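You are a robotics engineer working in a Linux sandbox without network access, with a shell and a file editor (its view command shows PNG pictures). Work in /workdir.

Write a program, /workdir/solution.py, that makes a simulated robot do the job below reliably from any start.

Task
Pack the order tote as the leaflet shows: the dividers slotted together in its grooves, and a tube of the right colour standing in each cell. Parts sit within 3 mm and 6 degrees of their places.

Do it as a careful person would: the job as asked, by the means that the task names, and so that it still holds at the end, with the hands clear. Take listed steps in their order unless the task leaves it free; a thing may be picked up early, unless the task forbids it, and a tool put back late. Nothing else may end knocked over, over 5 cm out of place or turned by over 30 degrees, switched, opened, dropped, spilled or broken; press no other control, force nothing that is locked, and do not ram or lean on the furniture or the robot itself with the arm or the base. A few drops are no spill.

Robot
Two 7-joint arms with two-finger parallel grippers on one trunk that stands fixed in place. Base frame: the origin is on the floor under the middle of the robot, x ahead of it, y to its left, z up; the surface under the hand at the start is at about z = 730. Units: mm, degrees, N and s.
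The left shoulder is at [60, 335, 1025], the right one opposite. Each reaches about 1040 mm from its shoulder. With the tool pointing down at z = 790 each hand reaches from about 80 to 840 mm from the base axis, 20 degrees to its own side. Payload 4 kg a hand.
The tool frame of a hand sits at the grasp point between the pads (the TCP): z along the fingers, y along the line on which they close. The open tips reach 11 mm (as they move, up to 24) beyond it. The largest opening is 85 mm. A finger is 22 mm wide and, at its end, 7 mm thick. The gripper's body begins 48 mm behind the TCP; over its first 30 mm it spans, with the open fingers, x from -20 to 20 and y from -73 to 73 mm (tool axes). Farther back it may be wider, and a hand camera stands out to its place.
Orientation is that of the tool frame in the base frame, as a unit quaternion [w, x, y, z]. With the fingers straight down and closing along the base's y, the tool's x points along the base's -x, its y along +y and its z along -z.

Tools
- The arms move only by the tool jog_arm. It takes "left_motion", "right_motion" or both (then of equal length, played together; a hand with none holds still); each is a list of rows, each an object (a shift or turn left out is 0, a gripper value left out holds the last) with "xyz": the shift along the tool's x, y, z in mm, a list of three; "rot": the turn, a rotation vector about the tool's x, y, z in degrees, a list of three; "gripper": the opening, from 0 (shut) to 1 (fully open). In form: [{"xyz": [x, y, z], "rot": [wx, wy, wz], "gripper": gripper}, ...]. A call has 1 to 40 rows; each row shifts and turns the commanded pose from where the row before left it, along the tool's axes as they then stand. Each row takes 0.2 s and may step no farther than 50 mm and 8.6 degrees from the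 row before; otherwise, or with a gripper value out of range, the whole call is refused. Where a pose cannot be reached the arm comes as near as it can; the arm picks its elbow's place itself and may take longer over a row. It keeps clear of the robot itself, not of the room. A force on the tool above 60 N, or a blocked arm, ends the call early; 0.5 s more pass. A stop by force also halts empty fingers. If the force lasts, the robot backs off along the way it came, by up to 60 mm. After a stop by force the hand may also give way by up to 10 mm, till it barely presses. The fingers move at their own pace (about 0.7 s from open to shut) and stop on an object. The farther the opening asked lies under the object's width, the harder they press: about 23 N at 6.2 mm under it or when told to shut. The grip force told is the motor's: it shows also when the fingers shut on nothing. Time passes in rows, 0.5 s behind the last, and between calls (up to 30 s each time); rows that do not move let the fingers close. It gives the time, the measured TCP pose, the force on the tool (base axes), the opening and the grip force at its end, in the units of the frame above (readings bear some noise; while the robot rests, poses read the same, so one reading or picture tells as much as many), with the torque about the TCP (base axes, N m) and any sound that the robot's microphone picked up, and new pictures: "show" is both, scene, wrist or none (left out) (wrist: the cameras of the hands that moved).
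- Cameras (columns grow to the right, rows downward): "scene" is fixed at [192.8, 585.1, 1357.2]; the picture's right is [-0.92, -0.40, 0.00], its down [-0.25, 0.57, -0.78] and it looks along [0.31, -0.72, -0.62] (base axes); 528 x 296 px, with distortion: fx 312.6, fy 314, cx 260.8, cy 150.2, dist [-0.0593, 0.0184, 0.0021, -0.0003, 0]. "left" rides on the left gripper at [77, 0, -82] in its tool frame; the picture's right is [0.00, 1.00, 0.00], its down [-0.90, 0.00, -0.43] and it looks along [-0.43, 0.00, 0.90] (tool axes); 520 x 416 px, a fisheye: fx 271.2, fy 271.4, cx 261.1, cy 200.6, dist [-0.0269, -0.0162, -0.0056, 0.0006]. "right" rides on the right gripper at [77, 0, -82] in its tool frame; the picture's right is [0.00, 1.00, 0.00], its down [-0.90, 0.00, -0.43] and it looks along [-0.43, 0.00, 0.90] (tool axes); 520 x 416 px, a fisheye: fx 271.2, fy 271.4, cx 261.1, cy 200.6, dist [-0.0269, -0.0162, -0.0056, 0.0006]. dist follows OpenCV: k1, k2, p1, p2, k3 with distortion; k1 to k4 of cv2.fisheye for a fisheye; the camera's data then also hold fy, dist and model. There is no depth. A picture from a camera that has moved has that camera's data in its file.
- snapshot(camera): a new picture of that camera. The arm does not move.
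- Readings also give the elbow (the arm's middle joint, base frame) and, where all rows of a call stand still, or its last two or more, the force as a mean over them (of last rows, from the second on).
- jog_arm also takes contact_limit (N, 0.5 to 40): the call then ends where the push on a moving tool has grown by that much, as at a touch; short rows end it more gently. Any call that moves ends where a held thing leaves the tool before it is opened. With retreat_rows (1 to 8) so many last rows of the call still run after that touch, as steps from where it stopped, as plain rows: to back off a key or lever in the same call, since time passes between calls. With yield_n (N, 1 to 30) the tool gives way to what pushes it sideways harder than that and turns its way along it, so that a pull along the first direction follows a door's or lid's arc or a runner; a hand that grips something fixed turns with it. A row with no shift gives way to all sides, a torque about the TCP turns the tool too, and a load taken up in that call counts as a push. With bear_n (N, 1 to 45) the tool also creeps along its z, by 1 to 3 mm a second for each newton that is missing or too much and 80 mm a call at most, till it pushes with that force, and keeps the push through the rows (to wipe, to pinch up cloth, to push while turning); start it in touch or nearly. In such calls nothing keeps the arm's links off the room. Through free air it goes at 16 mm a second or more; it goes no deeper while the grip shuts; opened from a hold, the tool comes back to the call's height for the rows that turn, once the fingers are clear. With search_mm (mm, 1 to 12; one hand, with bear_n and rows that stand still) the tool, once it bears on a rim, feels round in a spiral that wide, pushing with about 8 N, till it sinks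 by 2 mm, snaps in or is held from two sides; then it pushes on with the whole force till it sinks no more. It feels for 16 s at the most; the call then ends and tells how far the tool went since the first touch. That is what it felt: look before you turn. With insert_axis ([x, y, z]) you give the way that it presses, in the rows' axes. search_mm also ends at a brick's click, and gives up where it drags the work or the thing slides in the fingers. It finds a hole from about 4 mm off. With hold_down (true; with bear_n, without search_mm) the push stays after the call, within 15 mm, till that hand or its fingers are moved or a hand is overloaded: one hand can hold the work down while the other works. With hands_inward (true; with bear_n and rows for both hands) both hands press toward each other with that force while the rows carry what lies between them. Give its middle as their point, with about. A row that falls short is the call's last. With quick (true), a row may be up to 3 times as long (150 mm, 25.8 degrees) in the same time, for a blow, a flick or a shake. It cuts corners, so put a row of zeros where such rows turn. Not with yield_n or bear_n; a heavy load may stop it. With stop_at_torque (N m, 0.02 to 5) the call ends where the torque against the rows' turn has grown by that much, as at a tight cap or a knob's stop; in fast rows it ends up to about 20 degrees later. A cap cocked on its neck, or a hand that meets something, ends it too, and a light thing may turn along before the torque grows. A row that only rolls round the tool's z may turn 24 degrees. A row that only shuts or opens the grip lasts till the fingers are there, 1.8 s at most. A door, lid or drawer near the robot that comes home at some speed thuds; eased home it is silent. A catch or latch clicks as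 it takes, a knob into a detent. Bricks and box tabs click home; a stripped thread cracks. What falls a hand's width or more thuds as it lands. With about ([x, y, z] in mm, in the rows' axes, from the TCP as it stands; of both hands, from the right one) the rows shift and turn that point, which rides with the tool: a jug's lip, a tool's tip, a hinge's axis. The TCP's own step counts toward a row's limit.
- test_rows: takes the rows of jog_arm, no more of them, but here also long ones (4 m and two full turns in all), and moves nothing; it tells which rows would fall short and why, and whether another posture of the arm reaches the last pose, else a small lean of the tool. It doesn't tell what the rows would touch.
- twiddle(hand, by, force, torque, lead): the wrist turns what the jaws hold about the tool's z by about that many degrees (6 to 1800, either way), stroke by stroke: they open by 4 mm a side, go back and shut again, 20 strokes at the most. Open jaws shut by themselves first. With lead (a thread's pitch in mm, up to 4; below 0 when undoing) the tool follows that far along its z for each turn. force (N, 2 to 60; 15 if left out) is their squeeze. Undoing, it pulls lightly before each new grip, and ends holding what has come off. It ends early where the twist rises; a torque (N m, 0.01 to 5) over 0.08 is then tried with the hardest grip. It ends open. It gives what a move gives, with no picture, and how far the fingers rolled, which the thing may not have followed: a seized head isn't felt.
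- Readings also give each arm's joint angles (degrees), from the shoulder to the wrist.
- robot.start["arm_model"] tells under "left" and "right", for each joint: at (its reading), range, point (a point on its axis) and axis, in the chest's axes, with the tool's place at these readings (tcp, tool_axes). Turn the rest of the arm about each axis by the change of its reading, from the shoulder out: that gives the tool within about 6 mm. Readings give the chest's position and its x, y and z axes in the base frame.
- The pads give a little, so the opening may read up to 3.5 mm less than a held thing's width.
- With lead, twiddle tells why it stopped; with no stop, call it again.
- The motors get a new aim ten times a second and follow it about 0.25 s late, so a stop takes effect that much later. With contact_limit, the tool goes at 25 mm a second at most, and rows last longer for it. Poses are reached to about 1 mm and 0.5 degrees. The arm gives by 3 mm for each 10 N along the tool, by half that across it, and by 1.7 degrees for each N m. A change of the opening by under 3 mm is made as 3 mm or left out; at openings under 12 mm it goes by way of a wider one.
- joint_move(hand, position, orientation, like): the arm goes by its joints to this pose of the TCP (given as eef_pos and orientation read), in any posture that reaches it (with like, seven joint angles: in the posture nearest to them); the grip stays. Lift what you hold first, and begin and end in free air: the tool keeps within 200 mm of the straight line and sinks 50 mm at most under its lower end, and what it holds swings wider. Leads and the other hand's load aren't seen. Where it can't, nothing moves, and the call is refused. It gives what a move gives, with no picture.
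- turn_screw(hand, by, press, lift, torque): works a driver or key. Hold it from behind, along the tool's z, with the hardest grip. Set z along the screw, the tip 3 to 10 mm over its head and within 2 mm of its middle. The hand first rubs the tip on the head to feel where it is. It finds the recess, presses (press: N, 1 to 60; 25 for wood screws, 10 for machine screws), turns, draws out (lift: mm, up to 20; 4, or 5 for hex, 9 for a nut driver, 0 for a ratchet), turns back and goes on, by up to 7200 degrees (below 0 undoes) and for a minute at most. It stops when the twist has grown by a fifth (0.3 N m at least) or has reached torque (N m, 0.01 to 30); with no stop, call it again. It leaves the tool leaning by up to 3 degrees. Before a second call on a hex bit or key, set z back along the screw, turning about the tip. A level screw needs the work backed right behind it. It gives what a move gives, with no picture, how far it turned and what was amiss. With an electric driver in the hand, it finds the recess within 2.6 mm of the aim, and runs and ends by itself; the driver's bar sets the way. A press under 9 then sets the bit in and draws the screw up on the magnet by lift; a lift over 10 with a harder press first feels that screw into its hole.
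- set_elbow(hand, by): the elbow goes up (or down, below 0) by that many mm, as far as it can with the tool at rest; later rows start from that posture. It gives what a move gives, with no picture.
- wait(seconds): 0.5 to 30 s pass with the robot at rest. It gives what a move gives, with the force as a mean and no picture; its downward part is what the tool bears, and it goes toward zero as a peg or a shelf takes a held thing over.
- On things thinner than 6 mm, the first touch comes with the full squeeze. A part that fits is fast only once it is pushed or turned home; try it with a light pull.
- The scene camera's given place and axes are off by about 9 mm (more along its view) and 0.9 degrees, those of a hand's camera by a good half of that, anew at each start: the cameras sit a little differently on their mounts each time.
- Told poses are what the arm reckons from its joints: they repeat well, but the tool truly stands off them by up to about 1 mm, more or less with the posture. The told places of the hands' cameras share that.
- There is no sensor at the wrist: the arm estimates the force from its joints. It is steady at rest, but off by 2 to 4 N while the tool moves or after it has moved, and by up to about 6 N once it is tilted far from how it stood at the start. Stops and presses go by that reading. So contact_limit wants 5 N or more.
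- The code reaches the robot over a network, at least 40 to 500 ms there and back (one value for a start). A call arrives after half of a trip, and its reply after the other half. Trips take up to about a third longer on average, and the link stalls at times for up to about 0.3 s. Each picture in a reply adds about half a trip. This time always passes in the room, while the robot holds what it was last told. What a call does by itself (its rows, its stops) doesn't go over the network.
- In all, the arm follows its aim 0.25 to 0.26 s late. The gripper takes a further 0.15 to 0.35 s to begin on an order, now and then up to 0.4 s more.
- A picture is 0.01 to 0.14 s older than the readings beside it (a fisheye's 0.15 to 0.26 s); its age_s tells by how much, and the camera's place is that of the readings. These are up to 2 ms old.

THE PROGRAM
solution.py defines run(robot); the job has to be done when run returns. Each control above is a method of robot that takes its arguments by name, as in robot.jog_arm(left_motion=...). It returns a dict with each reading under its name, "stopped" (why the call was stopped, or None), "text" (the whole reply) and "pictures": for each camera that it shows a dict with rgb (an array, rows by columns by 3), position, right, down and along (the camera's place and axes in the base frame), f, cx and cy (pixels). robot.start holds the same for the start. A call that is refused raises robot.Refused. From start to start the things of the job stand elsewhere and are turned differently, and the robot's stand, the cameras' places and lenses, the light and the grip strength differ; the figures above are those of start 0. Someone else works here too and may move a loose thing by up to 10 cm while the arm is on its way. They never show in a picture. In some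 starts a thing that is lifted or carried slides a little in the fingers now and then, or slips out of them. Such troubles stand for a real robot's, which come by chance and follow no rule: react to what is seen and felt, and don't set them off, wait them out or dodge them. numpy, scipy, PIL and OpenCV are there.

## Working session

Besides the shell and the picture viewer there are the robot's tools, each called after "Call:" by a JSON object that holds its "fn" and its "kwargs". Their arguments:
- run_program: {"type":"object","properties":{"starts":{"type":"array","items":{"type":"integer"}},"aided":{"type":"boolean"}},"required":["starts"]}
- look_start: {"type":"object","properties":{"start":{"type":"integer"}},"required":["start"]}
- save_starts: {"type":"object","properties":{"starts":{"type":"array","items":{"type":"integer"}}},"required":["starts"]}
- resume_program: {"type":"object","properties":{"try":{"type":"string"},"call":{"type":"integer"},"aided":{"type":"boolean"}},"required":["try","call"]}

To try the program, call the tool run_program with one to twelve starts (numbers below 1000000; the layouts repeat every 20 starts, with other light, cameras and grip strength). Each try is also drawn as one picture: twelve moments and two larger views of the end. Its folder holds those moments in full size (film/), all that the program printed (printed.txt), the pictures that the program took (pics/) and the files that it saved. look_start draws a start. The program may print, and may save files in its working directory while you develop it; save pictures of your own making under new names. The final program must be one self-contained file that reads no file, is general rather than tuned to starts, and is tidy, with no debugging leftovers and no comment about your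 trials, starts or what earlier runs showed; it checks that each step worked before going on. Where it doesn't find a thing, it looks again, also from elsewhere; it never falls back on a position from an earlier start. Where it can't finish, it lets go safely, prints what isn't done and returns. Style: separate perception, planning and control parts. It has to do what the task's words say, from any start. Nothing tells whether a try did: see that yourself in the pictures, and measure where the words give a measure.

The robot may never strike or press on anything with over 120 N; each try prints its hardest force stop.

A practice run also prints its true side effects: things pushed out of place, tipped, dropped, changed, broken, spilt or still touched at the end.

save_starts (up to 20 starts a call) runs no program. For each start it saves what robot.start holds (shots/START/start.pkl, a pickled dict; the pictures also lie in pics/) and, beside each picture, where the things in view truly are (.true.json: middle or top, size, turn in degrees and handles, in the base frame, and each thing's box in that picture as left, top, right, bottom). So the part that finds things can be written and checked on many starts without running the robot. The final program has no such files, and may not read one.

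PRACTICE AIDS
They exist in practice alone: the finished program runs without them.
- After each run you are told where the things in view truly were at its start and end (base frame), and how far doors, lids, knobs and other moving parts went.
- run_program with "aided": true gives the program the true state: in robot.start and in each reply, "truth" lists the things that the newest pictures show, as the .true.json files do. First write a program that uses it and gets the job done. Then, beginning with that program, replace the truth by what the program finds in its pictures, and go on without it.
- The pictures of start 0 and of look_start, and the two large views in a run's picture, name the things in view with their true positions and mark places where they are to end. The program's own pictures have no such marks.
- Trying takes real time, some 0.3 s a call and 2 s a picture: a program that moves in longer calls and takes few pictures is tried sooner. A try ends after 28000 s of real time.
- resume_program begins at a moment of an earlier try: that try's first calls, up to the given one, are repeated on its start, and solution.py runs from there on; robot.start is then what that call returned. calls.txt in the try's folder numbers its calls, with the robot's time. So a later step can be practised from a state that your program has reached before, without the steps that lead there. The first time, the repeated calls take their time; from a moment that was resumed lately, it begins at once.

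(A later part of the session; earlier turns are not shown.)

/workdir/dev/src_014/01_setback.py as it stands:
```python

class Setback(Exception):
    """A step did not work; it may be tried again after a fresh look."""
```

```bash
cd /workdir && cat src/00_head.py src/01_setback.py src/05_parts.py src/10_geometry.py src/12_model.py
```

```text
"""Packs the order tote: dividers into its grooves, then a tube into each cell as the leaflet shows.

Units are mm and degrees, in the robot's base frame unless a name says otherwise.
"""
import functools
import itertools
import math
from collections import Counter
from dataclasses import dataclass

import cv2
import numpy as np
from scipy import ndimage
from scipy.optimize import least_squares
from scipy.spatial import cKDTree
from scipy.spatial.transform import Rotation

class Setback(Exception):
    """A step did not work; it may be tried again after a fresh look at the place of the trouble."""

    def __init__(self, reason, place=None):
        super().__init__(reason)
        self.place = place


class Impasse(Exception):
    """The job cannot be finished."""


# ----------------------------------------------------------------------------------------------
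# The parts
# ----------------------------------------------------------------------------------------------

TABLE_Z = 730.0
TOTE_INNER, TOTE_OUTER = (61.7, 82.7), (67.6, 88.6)     # half sizes of the rim
TOTE_DEPTH = 50.0
RIM_OVER_BOARD, RIM_OVER_TABLE = 54.0, 63.0
PITCH = 42.0
DIVIDER_LENGTH = {"long": 162.0, "short": 120.0}
DIVIDER_HEIGHT, DIVIDER_THICKNESS = 48.0, 3.0
TUBE_RADIUS, TUBE_LENGTH = 17.0, 76.0
CAP_RADIUS, CAP_LENGTH = 16.3, 18.5
RAIL_SPACING, RAIL_SIZE = 90.0, 12.0                    # the two rails of the dividers' rack
LEAFLET_SIZE = np.array([426.0, 320.0, 140.0])          # with its stand
PLAN_OFF_MIDDLE = 151.0                                 # the leaflet's picture from above is its last one
ROOM_ON_THE_RIGHT = 570.0                               # from the tote; the bench ends at a wall on that side


# ----------------------------------------------------------------------------------------------
# Geometry
# ----------------------------------------------------------------------------------------------

UP = np.array([0.0, 0.0, 1.0])
DOWN = np.diag([-1.0, 1.0, -1.0])


def unit(v):
    v = np.asarray(v, float)
    return v / (np.linalg.norm(v, axis=-1, keepdims=True) + 1e-12)


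def ramp(value, low, high):
    return np.clip((value - low) / (high - low), 0, 1)


def turn(vector):
    """Rotation matrix of a rotation vector in degrees."""
    return Rotation.from_rotvec(vector, degrees=True).as_matrix()


def turn_vector(matrix):
    return Rotation.from_matrix(matrix).as_rotvec(degrees=True)


def wrap(angle, period=360.0):
    return (angle + period / 2) % period - period / 2


def heading(v):
    return np.degrees(np.arctan2(v[1], v[0]))


def angle_between(a, b):
    return np.degrees(np.arctan2(np.linalg.norm(np.cross(a, b)), np.dot(a, b)))


def level(angle):
    """The level unit vector with this heading."""
    return np.array([np.cos(np.radians(angle)), np.sin(np.radians(angle)), 0.0])


class Pose:
    """A rigid frame: its origin p, and its axes as the columns of R."""

    def __init__(self, p, R=None):
        self.p = np.array(p, float)
        self.R = np.eye(3) if R is None else np.array(R, float)

    def __matmul__(self, other):
        return Pose(self.to_world(other.p), self.R @ other.R)

    def inverse(self):
        return Pose(-self.p @ self.R, self.R.T)

    def to_world(self, points):
        return np.asarray(points) @ self.R.T + self.p

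    def to_local(self, points):
        return (np.asarray(points) - self.p) @ self.R

    def moved(self, shift):
        return Pose(self.p + shift, self.R)

    def at_height(self, z):
        return Pose([self.p[0], self.p[1], z], self.R)

    def gap_to(self, other):
        """Distance and angle to another frame."""
        return np.linalg.norm(self.p - other.p), np.linalg.norm(turn_vector(self.R.T @ other.R))


def tool_pose(point, yaw, lean=(0.0, 0.0, 0.0)):
    """A tool that points down, turned by yaw and then leant by a level rotation vector."""
    return Pose(point, turn(lean) @ turn(yaw * UP) @ DOWN)


def yaw_and_lean(R):
    lean = unit(np.cross(-UP, R[:, 2])) * angle_between(-UP, R[:, 2])
    return heading((turn(lean).T @ R @ DOWN)[:, 0]), lean


def nudged(pose, change):
    """A pose shifted and turned about its own origin, both in base axes."""
    return Pose(pose.p + change[:3], turn(change[3:]) @ pose.R)


def plane_grid(frame, half_x, half_y, pitch):
    """Points of a frame's x-y plane, indexed by x and then y."""
    x, y = np.meshgrid(np.arange(-half_x, half_x + 1e-6, pitch), np.arange(-half_y, half_y + 1e-6, pitch),
                       indexing="ij")
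    return frame.to_world(np.stack([x, y, np.zeros_like(x)], -1))


# ----------------------------------------------------------------------------------------------
# The model: parts, and the room that things take
# ----------------------------------------------------------------------------------------------


@dataclass(eq=False)
class Part:
    """A tube or a divider.

    A tube's kind is its colour; its frame lies in the middle of the cap's top, z away from the body.
    A divider's frame lies in the middle of the edge that belongs on top, x along it, z away from the plate.
    """

    kind: str
    pose: Pose
    merit: float = 1.0

    @property
    def is_tube(self):
        return self.kind not in DIVIDER_LENGTH

    @property
    def height(self):
        return TUBE_LENGTH if self.is_tube else DIVIDER_HEIGHT

    @property
    def middle(self):
        return self.pose.to_world([0, 0, -self.height / 2])

    @property
    def foot(self):
        return self.pose.to_world([0, 0, -self.height])

    @property
    def tilt(self):
        return angle_between(self.pose.R[:, 2], UP)

    @property
    def upright(self):
        return self.tilt < 0.1

    def at(self, pose):
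        return Part(self.kind, pose, self.merit)


def name_of(part):
    return part.kind + (" tube" if part.is_tube else " divider")


def plate_corners(kind):
    half = DIVIDER_LENGTH[kind] / 2
    return np.array([[-half, 0, 0], [half, 0, 0], [half, 0, -DIVIDER_HEIGHT], [-half, 0, -DIVIDER_HEIGHT]])


def over_tote(tote, points, margin=0.0):
    return (np.abs(tote.to_local(points)[..., :2]) < np.add(TOTE_OUTER, margin)).all(-1)


def floors_at(tote, point):
    """The heights of what there may be to stand on at a place, the highest first."""
    return tote.p[2] - np.array([TOTE_DEPTH] if over_tote(tote, point) else [RIM_OVER_BOARD, RIM_OVER_TABLE])


@dataclass
class Solid:
    """A box, or the cylinder in it if it stands for a tube."""

    frame: Pose
    half_size: np.ndarray
    part: Part = None

    @staticmethod
    def of(part):
        half = [TUBE_RADIUS] * 2 if part.is_tube else [DIVIDER_LENGTH[part.kind] / 2, DIVIDER_THICKNESS / 2]
        return Solid(Pose(part.middle, part.pose.R), np.array(half + [part.height / 2]), part)

    def gaps(self, points):
        """The distances of these points from it; below zero for those inside."""
        x, y, z = np.abs(np.moveaxis(self.frame.to_local(points), -1, 0))
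        if self.part and self.part.is_tube:
            x, y = np.hypot(x, y), 0 * y
        beyond = np.array([x - self.half_size[0], y - self.half_size[1], z - self.half_size[2]])
        return np.sqrt((np.maximum(beyond, 0) ** 2).sum(0)) + np.minimum(beyond.max(0), 0)

    def skin(self, spacing):
        axes = [np.linspace(-half, half, int(2 * half / spacing) + 2) for half in self.half_size]
        points = np.array(list(itertools.product(*axes)))
        points = points[np.isclose(np.abs(points), self.half_size).any(1)]
        if self.part and self.part.is_tube:
            points[:, :2] /= np.maximum(np.hypot(*points[:, :2].T) / TUBE_RADIUS, 1)[:, None]
        return self.frame.to_world(points)


def clearance(points, solids, enough=40.0):
    """The least distance of the points from the solids, up to what is enough."""
    for solid in solids:
        near = points[:, 2] < solid.frame.p[2] + np.abs(solid.frame.R[2]) @ solid.half_size + enough
        if near.any():
            enough = min(enough, solid.gaps(points[near]).min())
    return enough


# ----------------------------------------------------------------------------------------------
# The model: the hand, in its tool frame
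# ----------------------------------------------------------------------------------------------

CAMERA = Pose([77.0, 0.0, -82.0], np.column_stack(
    [[0.0, 1.0, 0.0], unit([-0.9025, 0.0, -0.4307]), unit([-0.4307, 0.0, 0.9025])]))
FULL_OPENING = 85.0


def finger_reach(opening):
    """How far the tips stand beyond the TCP: they advance on an arc as they shut."""
    return np.sqrt(57.5 ** 2 - (opening / 2 - 5.7) ** 2) - 33.0


def hand_prisms(opening):
    """The hand as convex prisms: (half width along x, outline in y and z)."""
    h, tip = opening / 2, finger_reach(opening)
    elbow = (55.0 + 7.0 * h / 42.5, tip - 88.0 - 10.0 * h / 42.5)
    finger = [
        (11.0, [(h, tip), (h + 7, tip), (h + 9, tip - 38), (h, tip - 38)]),
        (11.0, [(h, tip - 36), (h + 8, tip - 18), (h + 16, tip - 28), (h + 16, tip - 38)]),
        (14.0, [(h, tip - 36), (h + 16, tip - 28), (h + 31, tip - 46), (h + 31, tip - 57), (h, tip - 50)]),
        (20.0, [(h + 1, tip - 40), (h + 12, tip - 38), (22.0, -80.0), (6.0, -78.0)]),
        (19.0, [(h + 20, tip - 47), (h + 31, tip - 48), (elbow[0] + 6, elbow[1]), (28.0, -88.0)])]
    mirrored = [(x, [(-y, z) for y, z in outline]) for x, outline in finger]
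    return finger + mirrored + [(32.0, [(-40.0, -66.0), (40.0, -66.0), (42.0, -95.0), (-42.0, -95.0)])]


def prism_corners(half_width, outline):
    return np.array([(x, y, z) for x in (-half_width, half_width) for y, z in outline])


WRIST_SOLIDS = [Solid(Pose(middle), np.array(half, float)) for middle, half in (
    ([68, 0, -92], [34, 24, 26]), ([25, 0, -175], [80, 50, 50]), ([0, 0, -235], [52, 52, 140]))]


@functools.lru_cache(maxsize=None)
def hand_points(opening):
    """Points all over the hand, its camera and its wrist, in the tool frame."""
    points = [solid.skin(22.0) for solid in WRIST_SOLIDS]
    for half_width, outline in hand_prisms(opening):
        for start, end in zip(outline, outline[1:] + outline[:1]):
            count = max(1, int(math.dist(start, end) / 6))
            points += [np.linspace([x, *start], [x, *end], count, endpoint=False) for x in (-half_width, 0, half_width)]
    return np.vstack(points)


def hand_solids(tool, opening):
    corners = [prism_corners(*prism) for prism in hand_prisms(opening)]
    boxes = [Solid(Pose((each.max(0) + each.min(0)) / 2), np.ptp(each, axis=0) / 2) for each in corners]
    return [Solid(tool @ box.frame, box.half_size) for box in boxes + WRIST_SOLIDS]


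# ----------------------------------------------------------------------------------------------
# The model: the scene
# ----------------------------------------------------------------------------------------------


def packing_list(rows):
    """Each part at its place in the tote's frame, in the leaflet's order: long dividers, short ones, rows of tubes."""
    top, cap = DIVIDER_HEIGHT - TOTE_DEPTH, TUBE_LENGTH - TOTE_DEPTH
    return ([Part("long", Pose([x * PITCH, 0, top], turn(90 * UP))) for x in (0.5, -0.5)]
            + [Part("short", Pose([0, y * PITCH, top])) for y in (1, 0, -1)]
            + [Part(rows[row][column], Pose([(1 - row) * PITCH, (1.5 - column) * PITCH, cap]))
               for row in range(3) for column in (3, 2, 1, 0)])


def sits_at(part, place):
    """Whether a part is where and as it should be."""
    if part.is_tube:
        return part.upright and np.linalg.norm(part.pose.p - place.pose.p) < 5
    corners = plate_corners(part.kind)
    return (np.abs(np.abs(place.pose.to_local(part.pose.to_world(corners))) - np.abs(corners)) < [6, 3, 3.5]).all()


class Scene:
    """What is known of the workplace. Slots and homes are kept in the tote's frame, since they move with it."""

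    def __init__(self):
        self.tote = self.leaflet = None
        self.slots, self.filled = [], []    # where parts belong, and which of those places hold theirs
        self.loose = []                     # the other parts, where they were last seen
        self.homes = []                     # the parts that stood on the board at first
        self.failed = []                    # the tool's poses in picks that have not led to a packed part

    def in_base(self, part):
        return part.at(self.tote @ part.pose)

    def in_tote(self, part):
        return part.at(self.tote.inverse() @ part.pose)

    def parts(self):
        return self.loose + [self.in_base(slot) for slot in self.filled]

    def loose_of(self, kind):
        return [part for part in self.loose if part.kind == kind]

    def unaccounted(self):
        """The kinds of the parts that are neither packed nor known to lie about."""
        wanted = Counter(slot.kind for slot in self.slots if slot not in self.filled)
        return list((wanted - Counter(part.kind for part in self.loose)).elements())

    def slot_of(self, part):
        """The slot that a part sits in properly, or None."""
        return next((slot for slot in self.slots if slot.kind == part.kind and sits_at(part, self.in_base(slot))), None)

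    def rails(self):
        stood = [self.in_base(home).pose for home in self.homes if not home.is_tube]
        if len(stood) < 2:
            return []
        rack = Pose(np.mean([pose.p for pose in stood], 0), stood[0].R)
        half = [RAIL_SIZE / 2, np.abs(rack.to_local([pose.p for pose in stood])[:, 1]).max() + 24, RAIL_SIZE / 2]
        height = RAIL_SIZE / 2 - DIVIDER_HEIGHT - 2     # a little low, as finger tips may rest on a rail
        return [Solid(rack @ Pose([side * RAIL_SPACING / 2, 0, height]), np.array(half)) for side in (-1, 1)]

    def tote_walls(self):
        walls = []
        for axis, side in itertools.product((0, 1), (-1, 1)):
            middle, half = -RIM_OVER_BOARD / 2 * UP, np.array([*TOTE_OUTER, RIM_OVER_BOARD / 2])
            half[axis] = (TOTE_OUTER[axis] - TOTE_INNER[axis]) / 2
            middle[axis] = side * (TOTE_INNER[axis] + half[axis])
            walls.append(Solid(self.tote @ Pose(middle), half))
        return walls

    def solids(self, but=None):
        """Everything that a hand or its load has to keep clear of."""
        if self.tote is None:
            return []
        wall = Solid(Pose(self.tote.p - [0, ROOM_ON_THE_RIGHT + 1000, 0]), np.full(3, 1000.0))
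        return ([Solid.of(part) for part in self.parts() if part is not but] + self.tote_walls() + self.rails()
                + [wall] + ([self.leaflet.stand] if self.leaflet else []))
```

```bash
cd /workdir && cat src/20_views.py src/21_tote.py
```

```text
# ----------------------------------------------------------------------------------------------
# Perception: views and edge fitting
# ----------------------------------------------------------------------------------------------

BRIGHT = np.array([1.0, 1.0, 1.0]) / 3
BLUISH = np.array([-0.7, 0.0, 0.7])
LIT_CARD = np.array([0.6, 0.35, 0.05])
CARD = np.zeros(3)      # in place of a colour mix: go by the view's card map


def chroma(rgb):
    """Redness and yellowness, whatever the brightness."""
    red, green, blue = np.moveaxis(rgb + 2, -1, 0)
    total = red + green + blue
    return (red - green) / total, ((red + green) / 2 - blue) / total


def cap_colours(rgb):
    """For each cap colour, how surely each pixel has it."""
    a, b = chroma(cv2.GaussianBlur(rgb, (0, 0), 0.8))
    lit = ramp(rgb.max(-1), 25, 40)
    vivid = np.maximum(ramp(b, 0.19, 0.23), ramp(b, 0.085, 0.115) * ramp(rgb[..., 1], 155, 185))
    return {"red": lit * ramp(a - 0.5 * b, 0.025, 0.065),
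            "blue": lit * ramp(-b, 0.07, 0.11),
            "green": lit * ramp(-a, 0.075, 0.105) * ramp(b + 0.22 * a, -0.003, 0.009),
            "yellow": lit * ramp(b - 2.8 * a, 0.025, 0.06) * ramp(a, -0.05, -0.025) * vivid}


def card_colour(rgb, on_tote):
    """How surely each pixel shows a divider: a brown that is more ochre than the wood, or any brown on the tote."""
    red, green, blue = np.moveaxis(np.log(cv2.GaussianBlur(rgb, (0, 0), 0.7) + 2), -1, 0)
    warm, yellow = red - green, green - blue
    ochre = yellow + 0.5 * warm + 0.07 * green
    brown = (ramp(warm, 0.0, 0.07) * ramp(warm, 0.55, 0.45) * ramp(yellow, 0.12, 0.18) * ramp(yellow, 1.05, 0.9)
             * ramp(rgb.max(-1), 14, 22))

    def spread(image):
        return cv2.blur(cv2.blur(image, (121, 121)), (121, 121))

    usual = wood = min(np.median(np.append(ochre[brown > 0.5], 0.75)), 0.85)
    for _ in range(3):
        plain = brown * (ochre < wood + 0.05) * (1 - on_tote)
        wood = (spread(plain * ochre) + 0.02 * usual) / (spread(plain) + 0.02)
    return (brown * np.maximum(ramp(ochre - wood, 0.06, 0.15), on_tote)).astype(np.float32)


class HandCamera:
    """What is learnt about a hand's camera: its true place on the hand and its colour cast."""

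    def __init__(self):
        self.mount = CAMERA
        self.gain = np.ones(3, np.float32)


class View:
    """A fisheye picture with the pose of the hand that took it."""

    def __init__(self, picture, tcp, opening, camera, tote=None):
        u, _, vt = np.linalg.svd(np.column_stack([picture["right"], picture["down"], picture["along"]]))
        self.tool = Pose(tcp, u @ vt @ CAMERA.R.T)
        self.camera, self.opening, self.tote = camera, opening, tote
        self.focal = np.array([picture["f"], picture.get("fy", picture["f"])])
        self.centre = np.array([picture["cx"], picture["cy"]])
        self.lens = np.r_[np.asarray(picture["dist"], float)[3::-1], 1.0]
        self.raw = cv2.GaussianBlur(np.asarray(picture["rgb"], np.float32), (0, 0), 0.7)
        self.refresh()

    def refresh(self):
        """Takes over the camera's present calibration."""
        self.pose = self.tool @ self.camera.mount
        self.rgb = self.raw * self.camera.gain
        rims = [self.tote.to_world(np.array([[1, 1, 0], [1, -1, 0], [-1, -1, 0], [-1, 1, 0]]) * [*TOTE_OUTER, 0]
                                   * 0.97)] if self.tote else []
        self.caps, self.card = cap_colours(self.rgb), card_colour(self.rgb, self.silhouette(rims))
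        lit = ndimage.binary_fill_holes(cv2.blur(self.raw.max(2), (5, 5)) > 9)
        v, u = np.indices(lit.shape)
        clear = (lit & (np.hypot(u - self.centre[0], v - self.centre[1]) < 272)).astype(np.uint8)
        for prism in hand_prisms(self.opening):
            corners = self.project(self.tool.to_world(prism_corners(*prism)))
            cv2.fillConvexPoly(clear, cv2.convexHull(corners.astype(np.int32)), 0)
        margin = 31 if self.camera.mount is CAMERA else 9
        self.clear = cv2.erode(clear, np.ones((margin, margin), np.uint8)).astype(np.float32)
        self.clear[:3] = self.clear[-3:] = self.clear[:, :3] = self.clear[:, -3:] = 0

    def project(self, points, pose=None):
        q = (pose or self.pose).to_local(points)
        radius = np.hypot(q[..., 0], q[..., 1]) + 1e-9
        angle = np.minimum(np.arctan2(radius, q[..., 2]), 1.25)
        scale = angle * np.polyval(self.lens, angle ** 2) / radius
        return q[..., :2] * scale[..., None] * self.focal + self.centre

    def silhouette(self, polygons):
        """An image that is 1 where the view shows one of these flat polygons."""
        image = np.zeros(self.raw.shape[:2], np.uint8)
        for corners in polygons:
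            border = np.vstack(np.linspace(corners, np.roll(corners, -1, 0), 8, endpoint=False, axis=1))
            cv2.fillPoly(image, [self.project(border).round().astype(np.int32)], 1)
        return image

    def rays(self, pixels):
        q = (np.asarray(pixels, float) - self.centre) / self.focal
        radius = np.linalg.norm(q, axis=-1, keepdims=True) + 1e-9
        angle = radius
        for _ in range(8):
            angle = radius / np.polyval(self.lens, angle ** 2)
        return np.concatenate([q * np.sin(angle) / radius, np.cos(angle)], -1) @ self.pose.R.T

    def on_plane(self, pixels, point, normal=UP):
        rays = self.rays(pixels)
        return self.pose.p + rays * ((point - self.pose.p) @ normal / (rays @ normal))[..., None]

    def sees(self, points):
        return sample(self.clear, self.project(points)) > 0.99


def sample(image, pixels):
    """The image's values at any array of pixel places; zero outside of it."""
    flat = np.asarray(pixels, np.float32).reshape(-1, 2)
    padded = np.zeros((-(-max(len(flat), 1) // 4096) * 4096, 2), np.float32)
    padded[:len(flat)] = flat
    values = cv2.remap(image, padded.reshape(-1, 4096, 2), None, cv2.INTER_LINEAR)
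    return values.reshape(len(padded), -1)[:len(flat)].reshape(np.shape(pixels)[:-1] + image.shape[2:])


@dataclass
class Edges:
    """Points on a thing's edges in its own frame. The colour mix should rise toward one side."""

    points: np.ndarray
    tangents: np.ndarray
    toward: np.ndarray
    mix: np.ndarray

    @staticmethod
    def line(start, end, toward, mix, spacing=5.0):
        start, end = np.asarray(start, float), np.asarray(end, float)
        count = max(2, int(np.linalg.norm(end - start) / spacing) + 1)
        return Edges(np.linspace(start, end, count), *(np.tile(v, (count, 1)) for v in
                                                        (unit(end - start), np.asarray(toward, float), mix)))

    @staticmethod
    def join(parts):
        return Edges(*(np.vstack(column) for column in zip(*(vars(part).values() for part in parts))))

    def where(self, keep):
        return Edges(*(column[keep] for column in vars(self).values()))


@dataclass
class Match:
    """Where a view shows a thing's edge points: pixels on the edges, their normals, and how many were sought."""

    view: View
    points: np.ndarray
    pixels: np.ndarray
    normals: np.ndarray
    sought: int

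    def misfit(self, pose, camera_pose=None):
        return ((self.view.project(pose.to_world(self.points), camera_pose) - self.pixels) * self.normals).sum(1)

    def agreeing(self, pose):
        """How many edge points bear out a pose, allowing for the little that the arm stands off its reading."""
        errors = self.misfit(pose)
        weighted = self.normals.T / (1 + (errors / 1.5) ** 2)
        shift = np.linalg.solve(weighted @ self.normals + np.eye(2), weighted @ errors)
        return np.count_nonzero(np.abs(errors - self.normals @ np.clip(shift, -1.2, 1.2)) < 1.0)


def match_edges(view, pose, edges, reach, least=0.035):
    """Looks across each edge point, up to reach pixels, for the colour step that it should make."""
    edges = edges.where(view.sees(pose.to_world(edges.points)))
    pixels = view.project(pose.to_world(edges.points))
    along = unit(view.project(pose.to_world(edges.points + 0.3 * edges.tangents)) - pixels)
    normals = along[:, ::-1] * [-1.0, 1.0]
    side = ((view.project(pose.to_world(edges.points + 0.3 * edges.toward)) - pixels) * normals).sum(1)
    normals *= np.where(side < 0, -1.0, 1.0)[:, None]
    offsets = np.arange(-reach - 1.5, reach + 1.51, 0.5)
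    spots = (pixels[:, None, None] + offsets[:, None, None] * normals[:, None, None]
             + np.arange(-2.0, 2.1)[:, None] * along[:, None, None])
    colours = sample(view.rgb, spots).mean(2)
    profile = (colours * edges.mix[:, None]).sum(2) / (colours.mean((1, 2))[:, None] + 10)
    profile += 0.2 * sample(view.card, spots).mean(2) * ~edges.mix.any(1, keepdims=True)
    step, offsets = profile[:, 4:] - profile[:, :-4], offsets[2:-2]
    peaks = (step[:, 1:-1] >= step[:, :-2]) & (step[:, 1:-1] > step[:, 2:])
    merit = np.where(peaks, step[:, 1:-1] * (1 - 0.5 * (offsets[1:-1] / reach) ** 2), 0)
    best, rows = merit.argmax(1) + 1, np.arange(len(pixels))
    before, top, after = (step[rows, best + k] for k in (-1, 0, 1))
    shift = offsets[best] + 0.25 * (before - after) / np.minimum(before - 2 * top + after, -1e-9)
    found = merit[rows, best - 1] > least
    return Match(view, edges.points[found], (pixels + shift[:, None] * normals)[found], normals[found], len(pixels))


SHIFT = np.eye(6)[[0, 1]]
SLIDE = np.eye(6)[[0, 1, 5]]
SHIFT_AND_RISE = np.eye(6)[[0, 1, 2]]
SLIDE_AND_RISE = np.eye(6)[[0, 1, 2, 5]]
ANY_MOVE = np.eye(6)


def support(matches, pose):
    """The share of the edge points in sight that bear out a pose."""
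    return sum(match.agreeing(pose) for match in matches) / max(sum(match.sought for match in matches), 12)


def fit_pose(views, outline, pose, freedom, reaches=(6, 4, 2.5)):
    """Moves a thing within its freedom till outline(view, pose) lies on the views' edges. Gives pose and support."""
    for reach in reaches:
        matches = [match_edges(view, pose, outline(view, pose), reach) for view in views]

        def misfit(at):
            return np.concatenate([match.misfit(at) for match in matches])

        for scale in (reach / 2, reach / 3, reach / 4):
            errors = misfit(pose)
            slopes = np.column_stack([(misfit(nudged(pose, 0.05 * move)) - errors) / 0.05 for move in freedom])
            weighted = slopes.T / (1 + (errors / scale) ** 2)
            change = np.linalg.solve(weighted @ slopes + 0.3 * np.eye(len(freedom)), -weighted @ errors)
            pose = nudged(pose, change @ freedom)
    return pose, support(matches, pose)


# ----------------------------------------------------------------------------------------------
# Perception: the tote, and the cameras' calibration on it
# ----------------------------------------------------------------------------------------------

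RIM_COLOUR = np.array([0.89, 1.0, 1.0])


def rim_edges(view, tote):
    """The rim's inner and outer edges. The tote's frame lies in the middle of its rim."""
    eye, parts = tote.to_local(view.pose.p), []
    for axis, side in itertools.product((0, 1), (-1.0, 1.0)):
        out, along = side * np.eye(3)[axis], np.eye(3)[1 - axis] * (TOTE_INNER[1 - axis] - 4)
        inner, outer = out * TOTE_INNER[axis], out * TOTE_OUTER[axis]
        parts.append(Edges.line(inner - along, inner + along, out, BRIGHT))
        wall_in_sight = (eye - outer) @ out / eye[2]
        if not -0.02 < wall_in_sight < 0.1:
            parts.append(Edges.line(outer - along, outer + along, -out, BRIGHT if wall_in_sight > 0 else BLUISH))
    return Edges.join(parts)


def refit_tote(views, tote, parts):
    """The tote as the views show it close to this pose, past any of these parts that hide its rim; or None."""
    def outline(view, pose):
        edges = rim_edges(view, pose)
        sight_lines = np.linspace(pose.to_world(edges.points), view.pose.p, 50)[:35]
        hidden = np.zeros(len(edges.points), bool)
        for part in parts:
            hidden |= Solid.of(part).gaps(sight_lines).min(0) < 1.5
        return edges.where(~hidden)

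    tote, _ = fit_pose(views, outline, tote, SLIDE)
    rims = [outline(view, tote) for view in views]
    for axis in (0, 1):
        sides = [match_edges(view, tote, rim.where(rim.toward[:, axis] != 0), 2.5) for view, rim in zip(views, rims)]
        if support(sides, tote) < 0.45:
            return None
    return tote


def search_tote(view, middle, span, yaws):
    """The best place for the rim within span of a point: a bluish band with darker inside and warmer outside."""
    pitch, best = 2.0, (-np.inf, None)
    for yaw in yaws:
        frame = Pose(middle, turn(yaw * UP))
        pixels = view.project(plane_grid(frame, span + 100, span + 100, pitch))
        colours, clear = sample(view.rgb, pixels), sample(view.clear, pixels)
        light = colours @ BRIGHT + 10
        blue, light, sides = colours @ BLUISH / light, np.log(light), []
        for axis, side in itertools.product((0, 1), (-1, 1)):
            def band(image, beyond):
                distance = (TOTE_INNER[axis] + TOTE_OUTER[axis]) / 2 + beyond
                return np.roll(image, -side * int(round(distance / pitch)), axis)

            def excess(image, beyond, full):
                return np.clip((band(image, 0) - band(image, beyond)) / full, 0, 1) * band(clear, beyond)

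            merit = excess(light, -6, 0.3) + np.maximum(excess(blue, 6, 0.25), excess(light, 6, 0.3))
            merit *= np.clip(band(blue, 0) * 8 + 2, 0, 1) * band(clear, 0) / 2
            sides.append(ndimage.uniform_filter1d(merit, int(2 * TOTE_INNER[1 - axis] / pitch), 1 - axis))
        border = int(100 / pitch)
        merit = (np.sqrt(np.maximum(sides, 0)).mean(0) ** 2)[border:-border, border:-border]
        i, j = np.unravel_index(merit.argmax(), merit.shape)
        if merit[i, j] > best[0]:
            best = merit[i, j], Pose(frame.to_world([i * pitch - span, j * pitch - span, 0]), frame.R)
    return best[1], best[0]


def find_tote(view, middle, span, yaws, freedom=SLIDE):
    """The tote near a point, or None."""
    tote, merit = search_tote(view, middle, span, yaws)
    tote, share = fit_pose([view], rim_edges, tote, freedom, (7, 5, 3, 2.5))
    return tote if merit > 0.3 and share > 0.5 else None


def calibrate(camera, views, tote):
    """Finds the camera's true mount and the tote from views of it. Gives the tote, or None if they disagree."""
    yaws = heading(tote.R[:, 0]) + np.array([-3.0, 0.0, 3.0])
    seen = [(view, find_tote(view, tote.p, 30, yaws, SLIDE_AND_RISE)) for view in views]
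    views = [view for view, pose in seen if pose]
    matches = [match_edges(view, pose, rim_edges(view, pose), 2.5) for view, pose in seen if pose]
    if len(views) < 4:
        return None

    def unpack(x):
        return nudged(tote, x[:3] @ SLIDE), nudged(CAMERA, x[3:])

    def misfit(x):
        pose, mount = unpack(x)
        return np.concatenate([m.misfit(pose, m.view.tool @ mount) for m in matches] + [x[3:6] / 5, x[6:] / 0.6])

    x = least_squares(misfit, np.zeros(9), loss="soft_l1").x
    for _ in range(2):
        x = least_squares(misfit, x, loss="cauchy", f_scale=0.7).x
        pose, camera.mount = unpack(x)
        for view in views:
            view.refresh()
        matches = [match_edges(view, pose, rim_edges(view, pose), 2.5) for view in views]
    agreeing = sum(np.count_nonzero(np.abs(m.misfit(pose)) < 1.2) > 0.5 * m.sought for m in matches)
    if agreeing < 4:
        return None
    band = np.vstack([Edges.line([x, -75, 0], [x, 75, 0], UP, UP).points for x in (-64.6, 64.6)])
    colours = np.vstack([sample(view.raw, view.project(pose.to_world(band))) + 1 for view in views])
    camera.gain = (RIM_COLOUR / np.median(colours / colours[:, 1:2], 0)).astype(np.float32)
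    for view in views:
        view.refresh()
    return pose
```

```bash
cd /workdir && cat src/22_tubes.py src/23_dividers.py src/25_observe.py
```

```text
# ----------------------------------------------------------------------------------------------
# Perception: tubes
# ----------------------------------------------------------------------------------------------

CAP_MIX = {"red": [0.7, -0.8, 0.0], "blue": [-0.5, -0.2, 0.7], "green": [-0.6, 1.0, -0.6], "yellow": [0.0, 0.7, -0.8]}
CAP_AXES = np.array([turn(tilt * level(around)) @ UP
                     for tilt, count in ((0, 1), (22, 6), (45, 10), (68, 14), (90, 20), (115, 12), (145, 8))
                     for around in np.arange(count) * 360 / count])


def frame_along(axis):
    return turn(unit(np.cross(UP, axis) + [1e-9, 0, 0]) * angle_between(UP, axis))


def cap_outline(colour):
    """The outline function of a cap: its silhouette, and where it meets the body."""
    mix = np.array(CAP_MIX[colour])

    def outline(view, pose):
        eye = pose.to_local(view.pose.p)
        facing = np.degrees(np.arccos(min(1.0, CAP_RADIUS / (np.hypot(*eye[:2]) + 1e-9))))
        angles = np.arange(-175.0, 180.0, 10.0)
        out = np.array([level(heading(eye) + angle) for angle in angles])
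        near = np.abs(angles) < facing

        def arc(keep, z, toward, mix):
            return Edges(out * CAP_RADIUS + z * UP, np.cross(UP, out), toward + 0 * out, mix + 0 * out).where(keep)

        parts = [arc(~near, 0, -out, mix) if eye[2] > 0 else arc(near, 0, -UP, mix), arc(near, -CAP_LENGTH, UP, mix)]
        if pose.R[2, 2] > 0.8 and np.hypot(*eye[:2]) > 0.3 * eye[2] + CAP_RADIUS:
            parts.append(arc(near & (np.abs(angles) < 60), 0, -out, BRIGHT))
        if np.hypot(*eye[:2]) > 0.6 * abs(eye[2]):
            for side in (level(heading(eye) - facing), level(heading(eye) + facing)):
                parts.append(Edges.line(side * CAP_RADIUS - 3 * UP, side * CAP_RADIUS - (CAP_LENGTH - 3) * UP,
                                        -side, mix, 3.0))
        return Edges.join(parts)

    return outline


def cap_merit(views, colour, tops, axes):
    """For many places of a cap: how well its outline fits the colour, and in how many views."""
    angles = np.radians(np.arange(-77, 78, 22))[:, None, None]
    merits = []
    for view in views:
        back = unit(view.pose.p - tops)
        across = unit(np.cross(axes, back) + 1e-6 * view.pose.R[:, 0])
        near, upward = np.cos(angles) * np.cross(across, axes), np.cos(angles) * np.cross(back, across)
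        across = np.sin(angles) * across
        end_in_sight = np.sign((back * axes).sum(1, keepdims=True))
        edge = tops + np.vstack([CAP_RADIUS * (across - end_in_sight * near),
                                 CAP_RADIUS * (across + near) - CAP_LENGTH * axes])
        out = np.vstack([across + upward, across - upward])
        inner, outer = view.project(edge - 2.5 * out), view.project(edge + 2.5 * out)
        clear = sample(view.clear, inner) * sample(view.clear, outer)
        step = sample(view.caps[colour], inner) * (1 - 0.7 * sample(view.caps[colour], outer))
        merits.append(np.where(clear.mean(0) > 0.7, (step * clear).sum(0) / (clear.sum(0) + 1e-6), np.nan))
    count = np.isfinite(merits).sum(0)
    spare = np.where(count > 2, np.nan_to_num(merits, nan=1.0).min(0), 0)
    return (np.nansum(merits, 0) - 0.7 * spare) / np.maximum(count - 0.7 * (count > 2), 1), count


def colour_spots(view, colour, least_radius):
    """Middles and radii, in pixels, of the roundish patches of a cap colour."""
    mask = ((view.caps[colour] > 0.5) & (view.clear > 0)).astype(np.uint8)
    depth = cv2.GaussianBlur(cv2.distanceTransform(mask, cv2.DIST_L2, 5), (0, 0), max(1.0, least_radius / 3))
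    size = 2 * int(least_radius) + 1
    v, u = np.nonzero((depth >= cv2.dilate(depth, np.ones((size, size), np.uint8))) & (depth > least_radius))
    return np.column_stack([u, v]).astype(float), depth[v, u]


def label_merit(views, pose):
    """How much the stretch beyond a cap looks like a printed label: colourless, and both light and dark."""
    merits = []
    for view in views:
        facing = heading(pose.to_local(view.pose.p))
        points = pose.to_world([CAP_RADIUS * level(facing + angle) - (CAP_LENGTH + depth) * UP
                                for angle in range(-45, 46, 6) for depth in range(2, 16, 2)])
        colours = sample(view.rgb, view.project(points[view.sees(points)]))
        if len(colours) > 60:
            light = colours @ BRIGHT
            plain = ramp(np.hypot(*chroma(colours)), 0.1, 0.06).mean()
            merits.append(plain * (0.3 + ramp(np.percentile(light, 85) - np.percentile(light, 15), 10, 70)))
    return np.mean(merits) if merits else 0.0


def refit_tube(views, tube, freedom=ANY_MOVE):
    return Part(tube.kind, *fit_pose(views, cap_outline(tube.kind), tube.pose, freedom, (5, 3, 2.5)))


def rested_tube(views, tube, tote):
    """Refits a tube as standing or lying on a floor if it nearly does so; gives None otherwise."""
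    standing = tube.tilt < 8
    heights = floors_at(tote, tube.middle) + (TUBE_LENGTH if standing else TUBE_RADIUS)
    height = heights[np.abs(heights - tube.pose.p[2]).argmin()]
    if abs(height - tube.pose.p[2]) > 3.5 or not (standing or abs(tube.tilt - 90) < 7):
        return None
    axis = UP if standing else level(heading(tube.pose.R[:, 2]))
    pose = Pose(tube.pose.p, frame_along(axis)).at_height(height)
    return refit_tube(views, tube.at(pose), SHIFT if standing else SLIDE)


def is_borne(tube, tote):
    """Whether there is something for a tube in this pose to rest on."""
    tilt = np.radians(tube.tilt)
    lowest = tube.middle[2] - TUBE_LENGTH / 2 * abs(np.cos(tilt)) - TUBE_RADIUS * np.sin(tilt)
    return over_tote(tote, tube.middle, 25) or -RIM_OVER_TABLE - 6 < lowest - tote.p[2] < 15 - RIM_OVER_BOARD


def tube_on_ray(views, colour, view, pixel, tote):
    """The tube whose cap shows at a pixel, or None."""
    ray, table = view.rays(pixel), tote.p[2] - RIM_OVER_TABLE

    def best(heights, axes):
        centres = view.pose.p + ray * ((heights - view.pose.p[2]) / ray[2])[:, None]
        centres, axes = np.repeat(centres, len(axes), 0), np.tile(axes, (len(heights), 1))
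        places = centres + axes * CAP_LENGTH / 2
        merit, count = cap_merit(views, colour, places, axes)
        k = np.argmax(merit * (count >= min(2, len(views))) * ((places - TUBE_LENGTH * axes)[:, 2] > table - 8))
        return Part(colour, Pose(places[k], frame_along(axes[k])), merit[k])

    floors = floors_at(tote, view.on_plane(pixel, tote.p + 15 * UP))
    guesses = [best(np.array([floor + TUBE_LENGTH - CAP_LENGTH / 2]), UP[None]) for floor in floors]
    standing = [rested_tube(views, guess, tote) for guess in guesses if guess.merit > 0.4]
    tube = max(filter(None, standing), key=lambda tube: tube.merit + 0.005 * tube.pose.p[2], default=None)
    if len(views) > 1 and not (tube and tube.merit > 0.85):
        guess = best(np.arange(table + 10, table + 140, 4.0), CAP_AXES)
        if guess.merit > 0.45:
            free = refit_tube(views, guess)
            flipped = refit_tube(views, free.at(free.pose @ Pose(-CAP_LENGTH * UP, turn([180, 0, 0]))))
            free = max(free, flipped, key=lambda way: way.merit + 0.3 * label_merit(views, way.pose)
                       - (way.pose.to_world(-TUBE_LENGTH * UP)[2] < table - 8))
            free = rested_tube(views, free, tote) or Part(colour, free.pose, free.merit - 0.12)
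            if is_borne(free, tote) and (tube is None or free.merit > tube.merit):
                tube = free
    if tube and tube.merit > 0.5 and cap_merit(views, colour, tube.pose.p[None], tube.pose.R[None, :, 2])[0] > 0.5:
        return tube
    return None


def find_tubes(views, tote, wanted):
    """All tubes that the views show at places that wanted(point) accepts, the surest first."""
    tubes = []
    for colour in CAP_MIX:
        spots = [(radius, view, pixel) for view in views for pixel, radius in zip(*colour_spots(view, colour, 4))]
        for radius, view, pixel in sorted(spots, key=lambda spot: -spot[0]):
            ray = view.rays(pixel)
            if ray[2] > -0.5 or not any(wanted(view.on_plane(pixel, tote.p + z * UP)) for z in (-43, 17)):
                continue
            caps = [tube.pose.to_world([0, 0, -CAP_LENGTH / 2]) for tube in tubes if tube.kind == colour]
            if any(np.linalg.norm(np.cross(cap - view.pose.p, ray)) < TUBE_RADIUS + 2 for cap in caps):
                continue
            tube = tube_on_ray(views, colour, view, pixel, tote)
            if tube and wanted(tube.pose.p):
                tubes.append(tube)
    kept = []
    for tube in sorted(tubes, key=lambda tube: -tube.merit):
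        if all(np.linalg.norm(tube.pose.p - other.pose.p) > 1.5 * TUBE_RADIUS for other in kept):
            kept.append(tube)
    return kept


# ----------------------------------------------------------------------------------------------
# Perception: dividers
# ----------------------------------------------------------------------------------------------


def in_sight(view, points, tote):
    """Which points a view shows, with neither the hand nor a wall of the tote in the way."""
    eye, local = tote.to_local(view.pose.p), tote.to_local(points)
    at_rim = eye[:2] + (local[..., :2] - eye[:2]) * (eye[2] / (eye[2] - local[..., 2:]))
    enters, passes = (np.abs(at_rim) < TOTE_INNER).all(-1), (np.abs(at_rim) > TOTE_OUTER).any(-1)
    return view.sees(points) & ((local[..., 2] > 0) | np.where(over_tote(tote, points), enters, passes))


def plate_border(kind, spacing):
    """A divider's border, each point with the way into the plate."""
    corners = plate_corners(kind)
    ways = unit(np.roll(corners, -1, 0) - corners)
    return Edges.join(Edges.line(corners[k - 1] + 4 * ways[k - 1], corners[k] - 4 * ways[k - 1], ways[k], CARD, spacing)
                      for k in range(4))


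def top_strip(kind):
    """Both edges of a divider's lit top, which is all that shows well of it inside the tote."""
    end = np.array([DIVIDER_LENGTH[kind] / 2 - 5, 0, 0])
    sides = np.array([[0, -1, 0], [0, 1, 0]]) * DIVIDER_THICKNESS / 2
    return Edges.join(Edges.line(side - end, side + end, unit(-side), LIT_CARD, 4.0) for side in sides)


def plate_outline(kind, tote):
    """The outline function of a divider: its silhouette. Standing, its shadowed foot gives way to its lit top."""
    border, strip = plate_border(kind, 4.0), top_strip(kind)

    def outline(view, pose):
        eye = pose.to_local(view.pose.p)
        across = unit(np.cross(border.tangents, border.points - eye))
        depth = (across * border.toward).sum(1)
        across *= np.where(depth < 0, -1, 1)[:, None]
        faces = np.sign(across) * [0, DIVIDER_THICKNESS / 2, 0]
        edges = Edges(border.points - faces, border.tangents, across, border.mix)
        edges = edges.where((np.abs(depth) > 0.12) | (border.toward[:, 0] == 0))
        if pose.R[2, 2] > 0.998 and over_tote(tote, pose.p):
            edges = strip
        elif pose.R[2, 2] > 0.998:
            edges = Edges.join([edges.where(edges.points[:, 2] > 10 - DIVIDER_HEIGHT),
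                                strip.where(strip.points[:, 1] * eye[1] > 0)])
        return edges.where(in_sight(view, pose.to_world(edges.points), tote))

    return outline


def plate_merit(views, taken, tote, kind, middles, turns, margin):
    """For many poses of a divider: how well there is card inside its border and none outside of it."""
    border = plate_border(kind, 13.0)
    points, tangents, inward = (np.einsum("nij,kj->nki", turns, v) for v in
                                (border.points + DIVIDER_HEIGHT / 2 * UP, border.tangents, border.toward))
    points += middles[:, None]
    ends = border.toward[:, :1] != 0
    total, weight = 0.0, 0.0
    for view, known in zip(views, taken):
        across = unit(np.cross(tangents, points - view.pose.p))
        across *= np.where((across * inward).sum(-1, keepdims=True) < 0, -1, 1)
        inner = view.project(points + margin * inward)
        outer = view.project(points - (margin + 1.5) * np.where(ends, inward, across))
        seen = in_sight(view, points, tote) * (1 - 0.8 * sample(known, inner))
        beyond = sample(view.card, outer) * (1 - 0.6 * sample(known, outer))
        total += (seen * sample(view.card, inner) * (1 - beyond)).sum(1)
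        weight += seen.sum(1)
    return total / np.maximum(weight, 0.5 * len(views) * len(border.points))


def search_plate(views, taken, tote, kind, middle, yaw):
    """The best pose for a divider about a place and heading, by ever finer random trials."""
    chance, count = np.random.default_rng(0), 500
    middles = middle + chance.normal(size=(count, 3)) * [14, 6, 8] @ turn(yaw * UP).T
    turns = turn(yaw * UP) @ turn(chance.normal(size=(count, 1)) * [0, 8, 0]) @ turn(
        chance.uniform(-90, 90, (count, 1)) * [1, 0, 0])
    corners = plate_corners(kind) + DIVIDER_HEIGHT / 2 * UP
    for size in 0.75 ** np.arange(9):
        sunk = np.maximum(tote.p[2] - RIM_OVER_TABLE - 2 - middles[:, 2] - (turns[:, 2] @ corners.T).min(1), 0)
        merit = plate_merit(views, taken, tote, kind, middles, turns, 1.5 + 5 * size) - 0.02 * sunk
        order = np.argsort(-merit)[:25]
        best = Part(kind, Pose(middles[order[0]], turns[order[0]]) @ Pose(DIVIDER_HEIGHT / 2 * UP), merit[order[0]])
        parents = np.tile(order, 10)
        jitter = size * chance.normal(size=(len(parents), 6)) * (np.arange(len(parents)) >= len(order))[:, None]
        middles = middles[parents] + np.einsum("nij,nj->ni", turns[parents], jitter[:, :3] * [7, 4, 5])
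        turns = turns[parents] @ turn(jitter[:, 3:] * [12, 4, 3])
    return best


def slot_contrast(views, divider):
    """How clearly the slots show where they belong: in a long divider's top edge, in a short one's bottom edge."""
    places, depths = ((-PITCH, 0, PITCH), (6, 18)) if divider.kind == "long" else ((-PITCH / 2, PITCH / 2), (30, 42))
    points = np.array([[[(x + aside, 0, -z) for aside in (-6, 0, 6)] for z in np.linspace(*depths, 6)] for x in places])
    points, contrast = divider.pose.to_world(points), 0.0
    for view in views:
        shade = np.log(sample(view.rgb, view.project(points)) + 5).mean(1)
        dips = np.minimum(np.abs(shade[:, 1] - shade[:, 0]).max(1), np.abs(shade[:, 1] - shade[:, 2]).max(1))
        contrast += np.minimum(dips, 0.3) @ view.sees(points).all((1, 2))
    return contrast


def refit_divider(views, divider, tote, freedom=ANY_MOVE):
    return Part(divider.kind, *fit_pose(views, plate_outline(divider.kind, tote), divider.pose, freedom, (4, 3, 2.5)))


def settled_divider(views, taken, tote, guess):
    """Fits a roughly placed divider and tells its top edge. Standing or lying flat on a floor is preferred."""
    free = refit_divider(views, guess, tote)
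    flipped = free.at(free.pose @ Pose(-DIVIDER_HEIGHT * UP, turn([180, 0, 0])))
    free = max(free, flipped, key=lambda way: slot_contrast(views, way) + 0.05 * way.pose.R[2, 2])
    along, floors, rests = level(heading(free.pose.R[:, 0])), floors_at(tote, free.middle), []
    if free.tilt < 12 and abs(free.pose.p[2] - floors[0] - DIVIDER_HEIGHT) < 9:
        rests.append(Pose(free.pose.p, turn(heading(along) * UP)).at_height(floors[0] + DIVIDER_HEIGHT))
    if abs(free.pose.R[2, 1]) > 0.985:
        normal = np.sign(free.pose.R[2, 1]) * UP
        flat = Pose(free.pose.p, np.column_stack([along, normal, np.cross(along, normal)]))
        heights = np.append(floors, floors[0] + RAIL_SIZE) + DIVIDER_THICKNESS / 2
        rests += [flat.at_height(height) for height in heights if abs(height - free.middle[2]) < 5]
    fits = [free] + [refit_divider(views, free.at(pose), tote, SLIDE) for pose in rests]
    merits = plate_merit(views, taken, tote, free.kind, np.array([fit.middle for fit in fits]),
                         np.array([fit.pose.R for fit in fits]), 2.5)
    best = np.argmax(merits + [0.1 * (fit is not free) + 0.1 * fit.upright for fit in fits])
    return Part(free.kind, fits[best].pose, merits[best])


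def hidden_by(view, dividers):
    image = view.silhouette(divider.pose.to_world(plate_corners(divider.kind)) for divider in dividers)
    return cv2.dilate(image, np.ones((9, 9), np.uint8)).astype(np.float32)


def find_dividers(views, tote, middle, span, known, kinds):
    """The dividers within span of a point, other than the known ones. kinds lists those that there may be."""
    pitch, kinds, found = 3.0, list(kinds), []
    table = plane_grid(Pose(middle).at_height(tote.p[2] - RIM_OVER_TABLE), span, span, pitch)
    space = table[:, :, None] + np.arange(1.5, 100, 4.5)[:, None] * UP
    pixels, seen = [view.project(space) for view in views], np.array([in_sight(view, space, tote) for view in views])
    hull = np.where(seen, [sample(view.card, at) for view, at in zip(views, pixels)], 1).min(0) * (seen.sum(0) >= 3)
    yaws, bars = np.arange(0, 180, 7.5), []
    for yaw in yaws:
        offsets = np.abs(plane_grid(Pose([0, 0, 0]), 54, 54, pitch) @ turn(yaw * UP))
        bars.append((offsets[..., 0] < 52) * ramp(offsets[..., 1], 7, 2))
    for _ in range(len(kinds) + 3):
        taken = [hidden_by(view, known + found) for view in views]
        fresh = hull * ((seen * [1 - sample(image, at) for image, at in zip(taken, pixels)]).sum(0) > 1.5)
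        plan = np.minimum(fresh.sum(2), 8)
        ridges = np.array([cv2.filter2D(plan, -1, bar / bar.sum(), borderType=cv2.BORDER_CONSTANT) for bar in bars])
        k, i, j = np.unravel_index(ridges.argmax(), ridges.shape)
        if ridges[k, i, j] < 0.8 or not kinds:
            break
        offsets = np.abs((table - table[i, j]) @ turn(yaws[k] * UP))
        ridge = (offsets[..., 0] < 70) & (offsets[..., 1] < 8)
        seed = np.average(space[ridge].reshape(-1, 3), 0, fresh[ridge].ravel())
        guess = max((search_plate(views, taken, tote, kind, seed, yaws[k]) for kind in sorted(set(kinds))),
                    key=lambda guess: guess.merit)
        hull[ridge] = 0
        if guess.merit > 0.45:
            found.append(settled_divider(views, taken, tote, guess))
            kinds.remove(guess.kind)
    return found


# ----------------------------------------------------------------------------------------------
# Perception: keeping the scene up to date
# ----------------------------------------------------------------------------------------------


def refit_part(views, part, tote, freedom=None):
    """The part as the views show it close to where it should be, or None."""
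    if part.is_tube:
        seen = refit_tube(views, part, (SHIFT if part.upright else SLIDE) if freedom is None else freedom)
        return seen if seen.merit > 0.55 else None
    seen = refit_divider(views, part, tote, SLIDE if freedom is None else freedom)
    return seen if seen.merit > 0.5 else None


def shown_at(views, place, tote):
    """The part as the views show it, if it sits at this place; else None."""
    seen = refit_part(views, place, tote, SHIFT if place.is_tube else np.vstack([SLIDE_AND_RISE, [0, 0, 0, *place.pose.R[:, 1]]]))
    return seen if seen and sits_at(seen, place) else None


def is_phantom(part, solids):
    """Whether a tube would stand in the middle of one of the solids, so that it cannot be there."""
    return part.is_tube and any(Solid.of(part).gaps(solid.skin(8.0)).min() < -7 for solid in solids
                                if solid.gaps(part.middle) < TUBE_LENGTH)


def enter(scene, part):
    """Enters a part that was just seen: as packed, as a better sight of a known one, or as a new one."""
    slot = scene.slot_of(part)
    if slot:
        scene.filled += [slot] * (slot not in scene.filled)
        return
    same = [other for other in scene.loose
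            if other.is_tube == part.is_tube and np.linalg.norm(other.pose.p - part.pose.p) < 25]
    others = [Solid.of(other) for other in scene.parts() if other not in same]
    if all(part.merit > other.merit for other in same) and not is_phantom(part, others + scene.tote_walls()):
        scene.loose = [other for other in scene.loose if other not in same] + [part]


def observe(scene, views, point):
    """Enters what several views of a point show around it, and strikes out what they no longer show there."""
    def covered(place, radius, count):
        return (np.linalg.norm((place - point)[:2]) < radius and scene.leaflet.stand.gaps(place) > 5
                and sum(bool(view.sees(place)) for view in views) >= count)

    scene.loose = [part for part in scene.loose
                   if not (covered(part.pose.p, 170, 3) if part.is_tube else covered(part.middle, 125, 3))]
    for place in [scene.in_base(slot) for slot in scene.slots if not slot.is_tube and slot not in scene.filled]:
        if covered(place.pose.p, 170, 2) and shown_at(views, place, scene.tote):
            enter(scene, place)
    known = [part for part in scene.parts() if not part.is_tube]
    kinds = [kind for kind in scene.unaccounted() if kind in DIVIDER_LENGTH]
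    for part in find_dividers(views, scene.tote, point, 210, known, kinds) if kinds and len(views) > 2 else []:
        if covered(part.middle, 160, 3):
            enter(scene, part)
    for part in find_tubes(views, scene.tote, lambda place: covered(place, 240, 2)):
        enter(scene, part)
```

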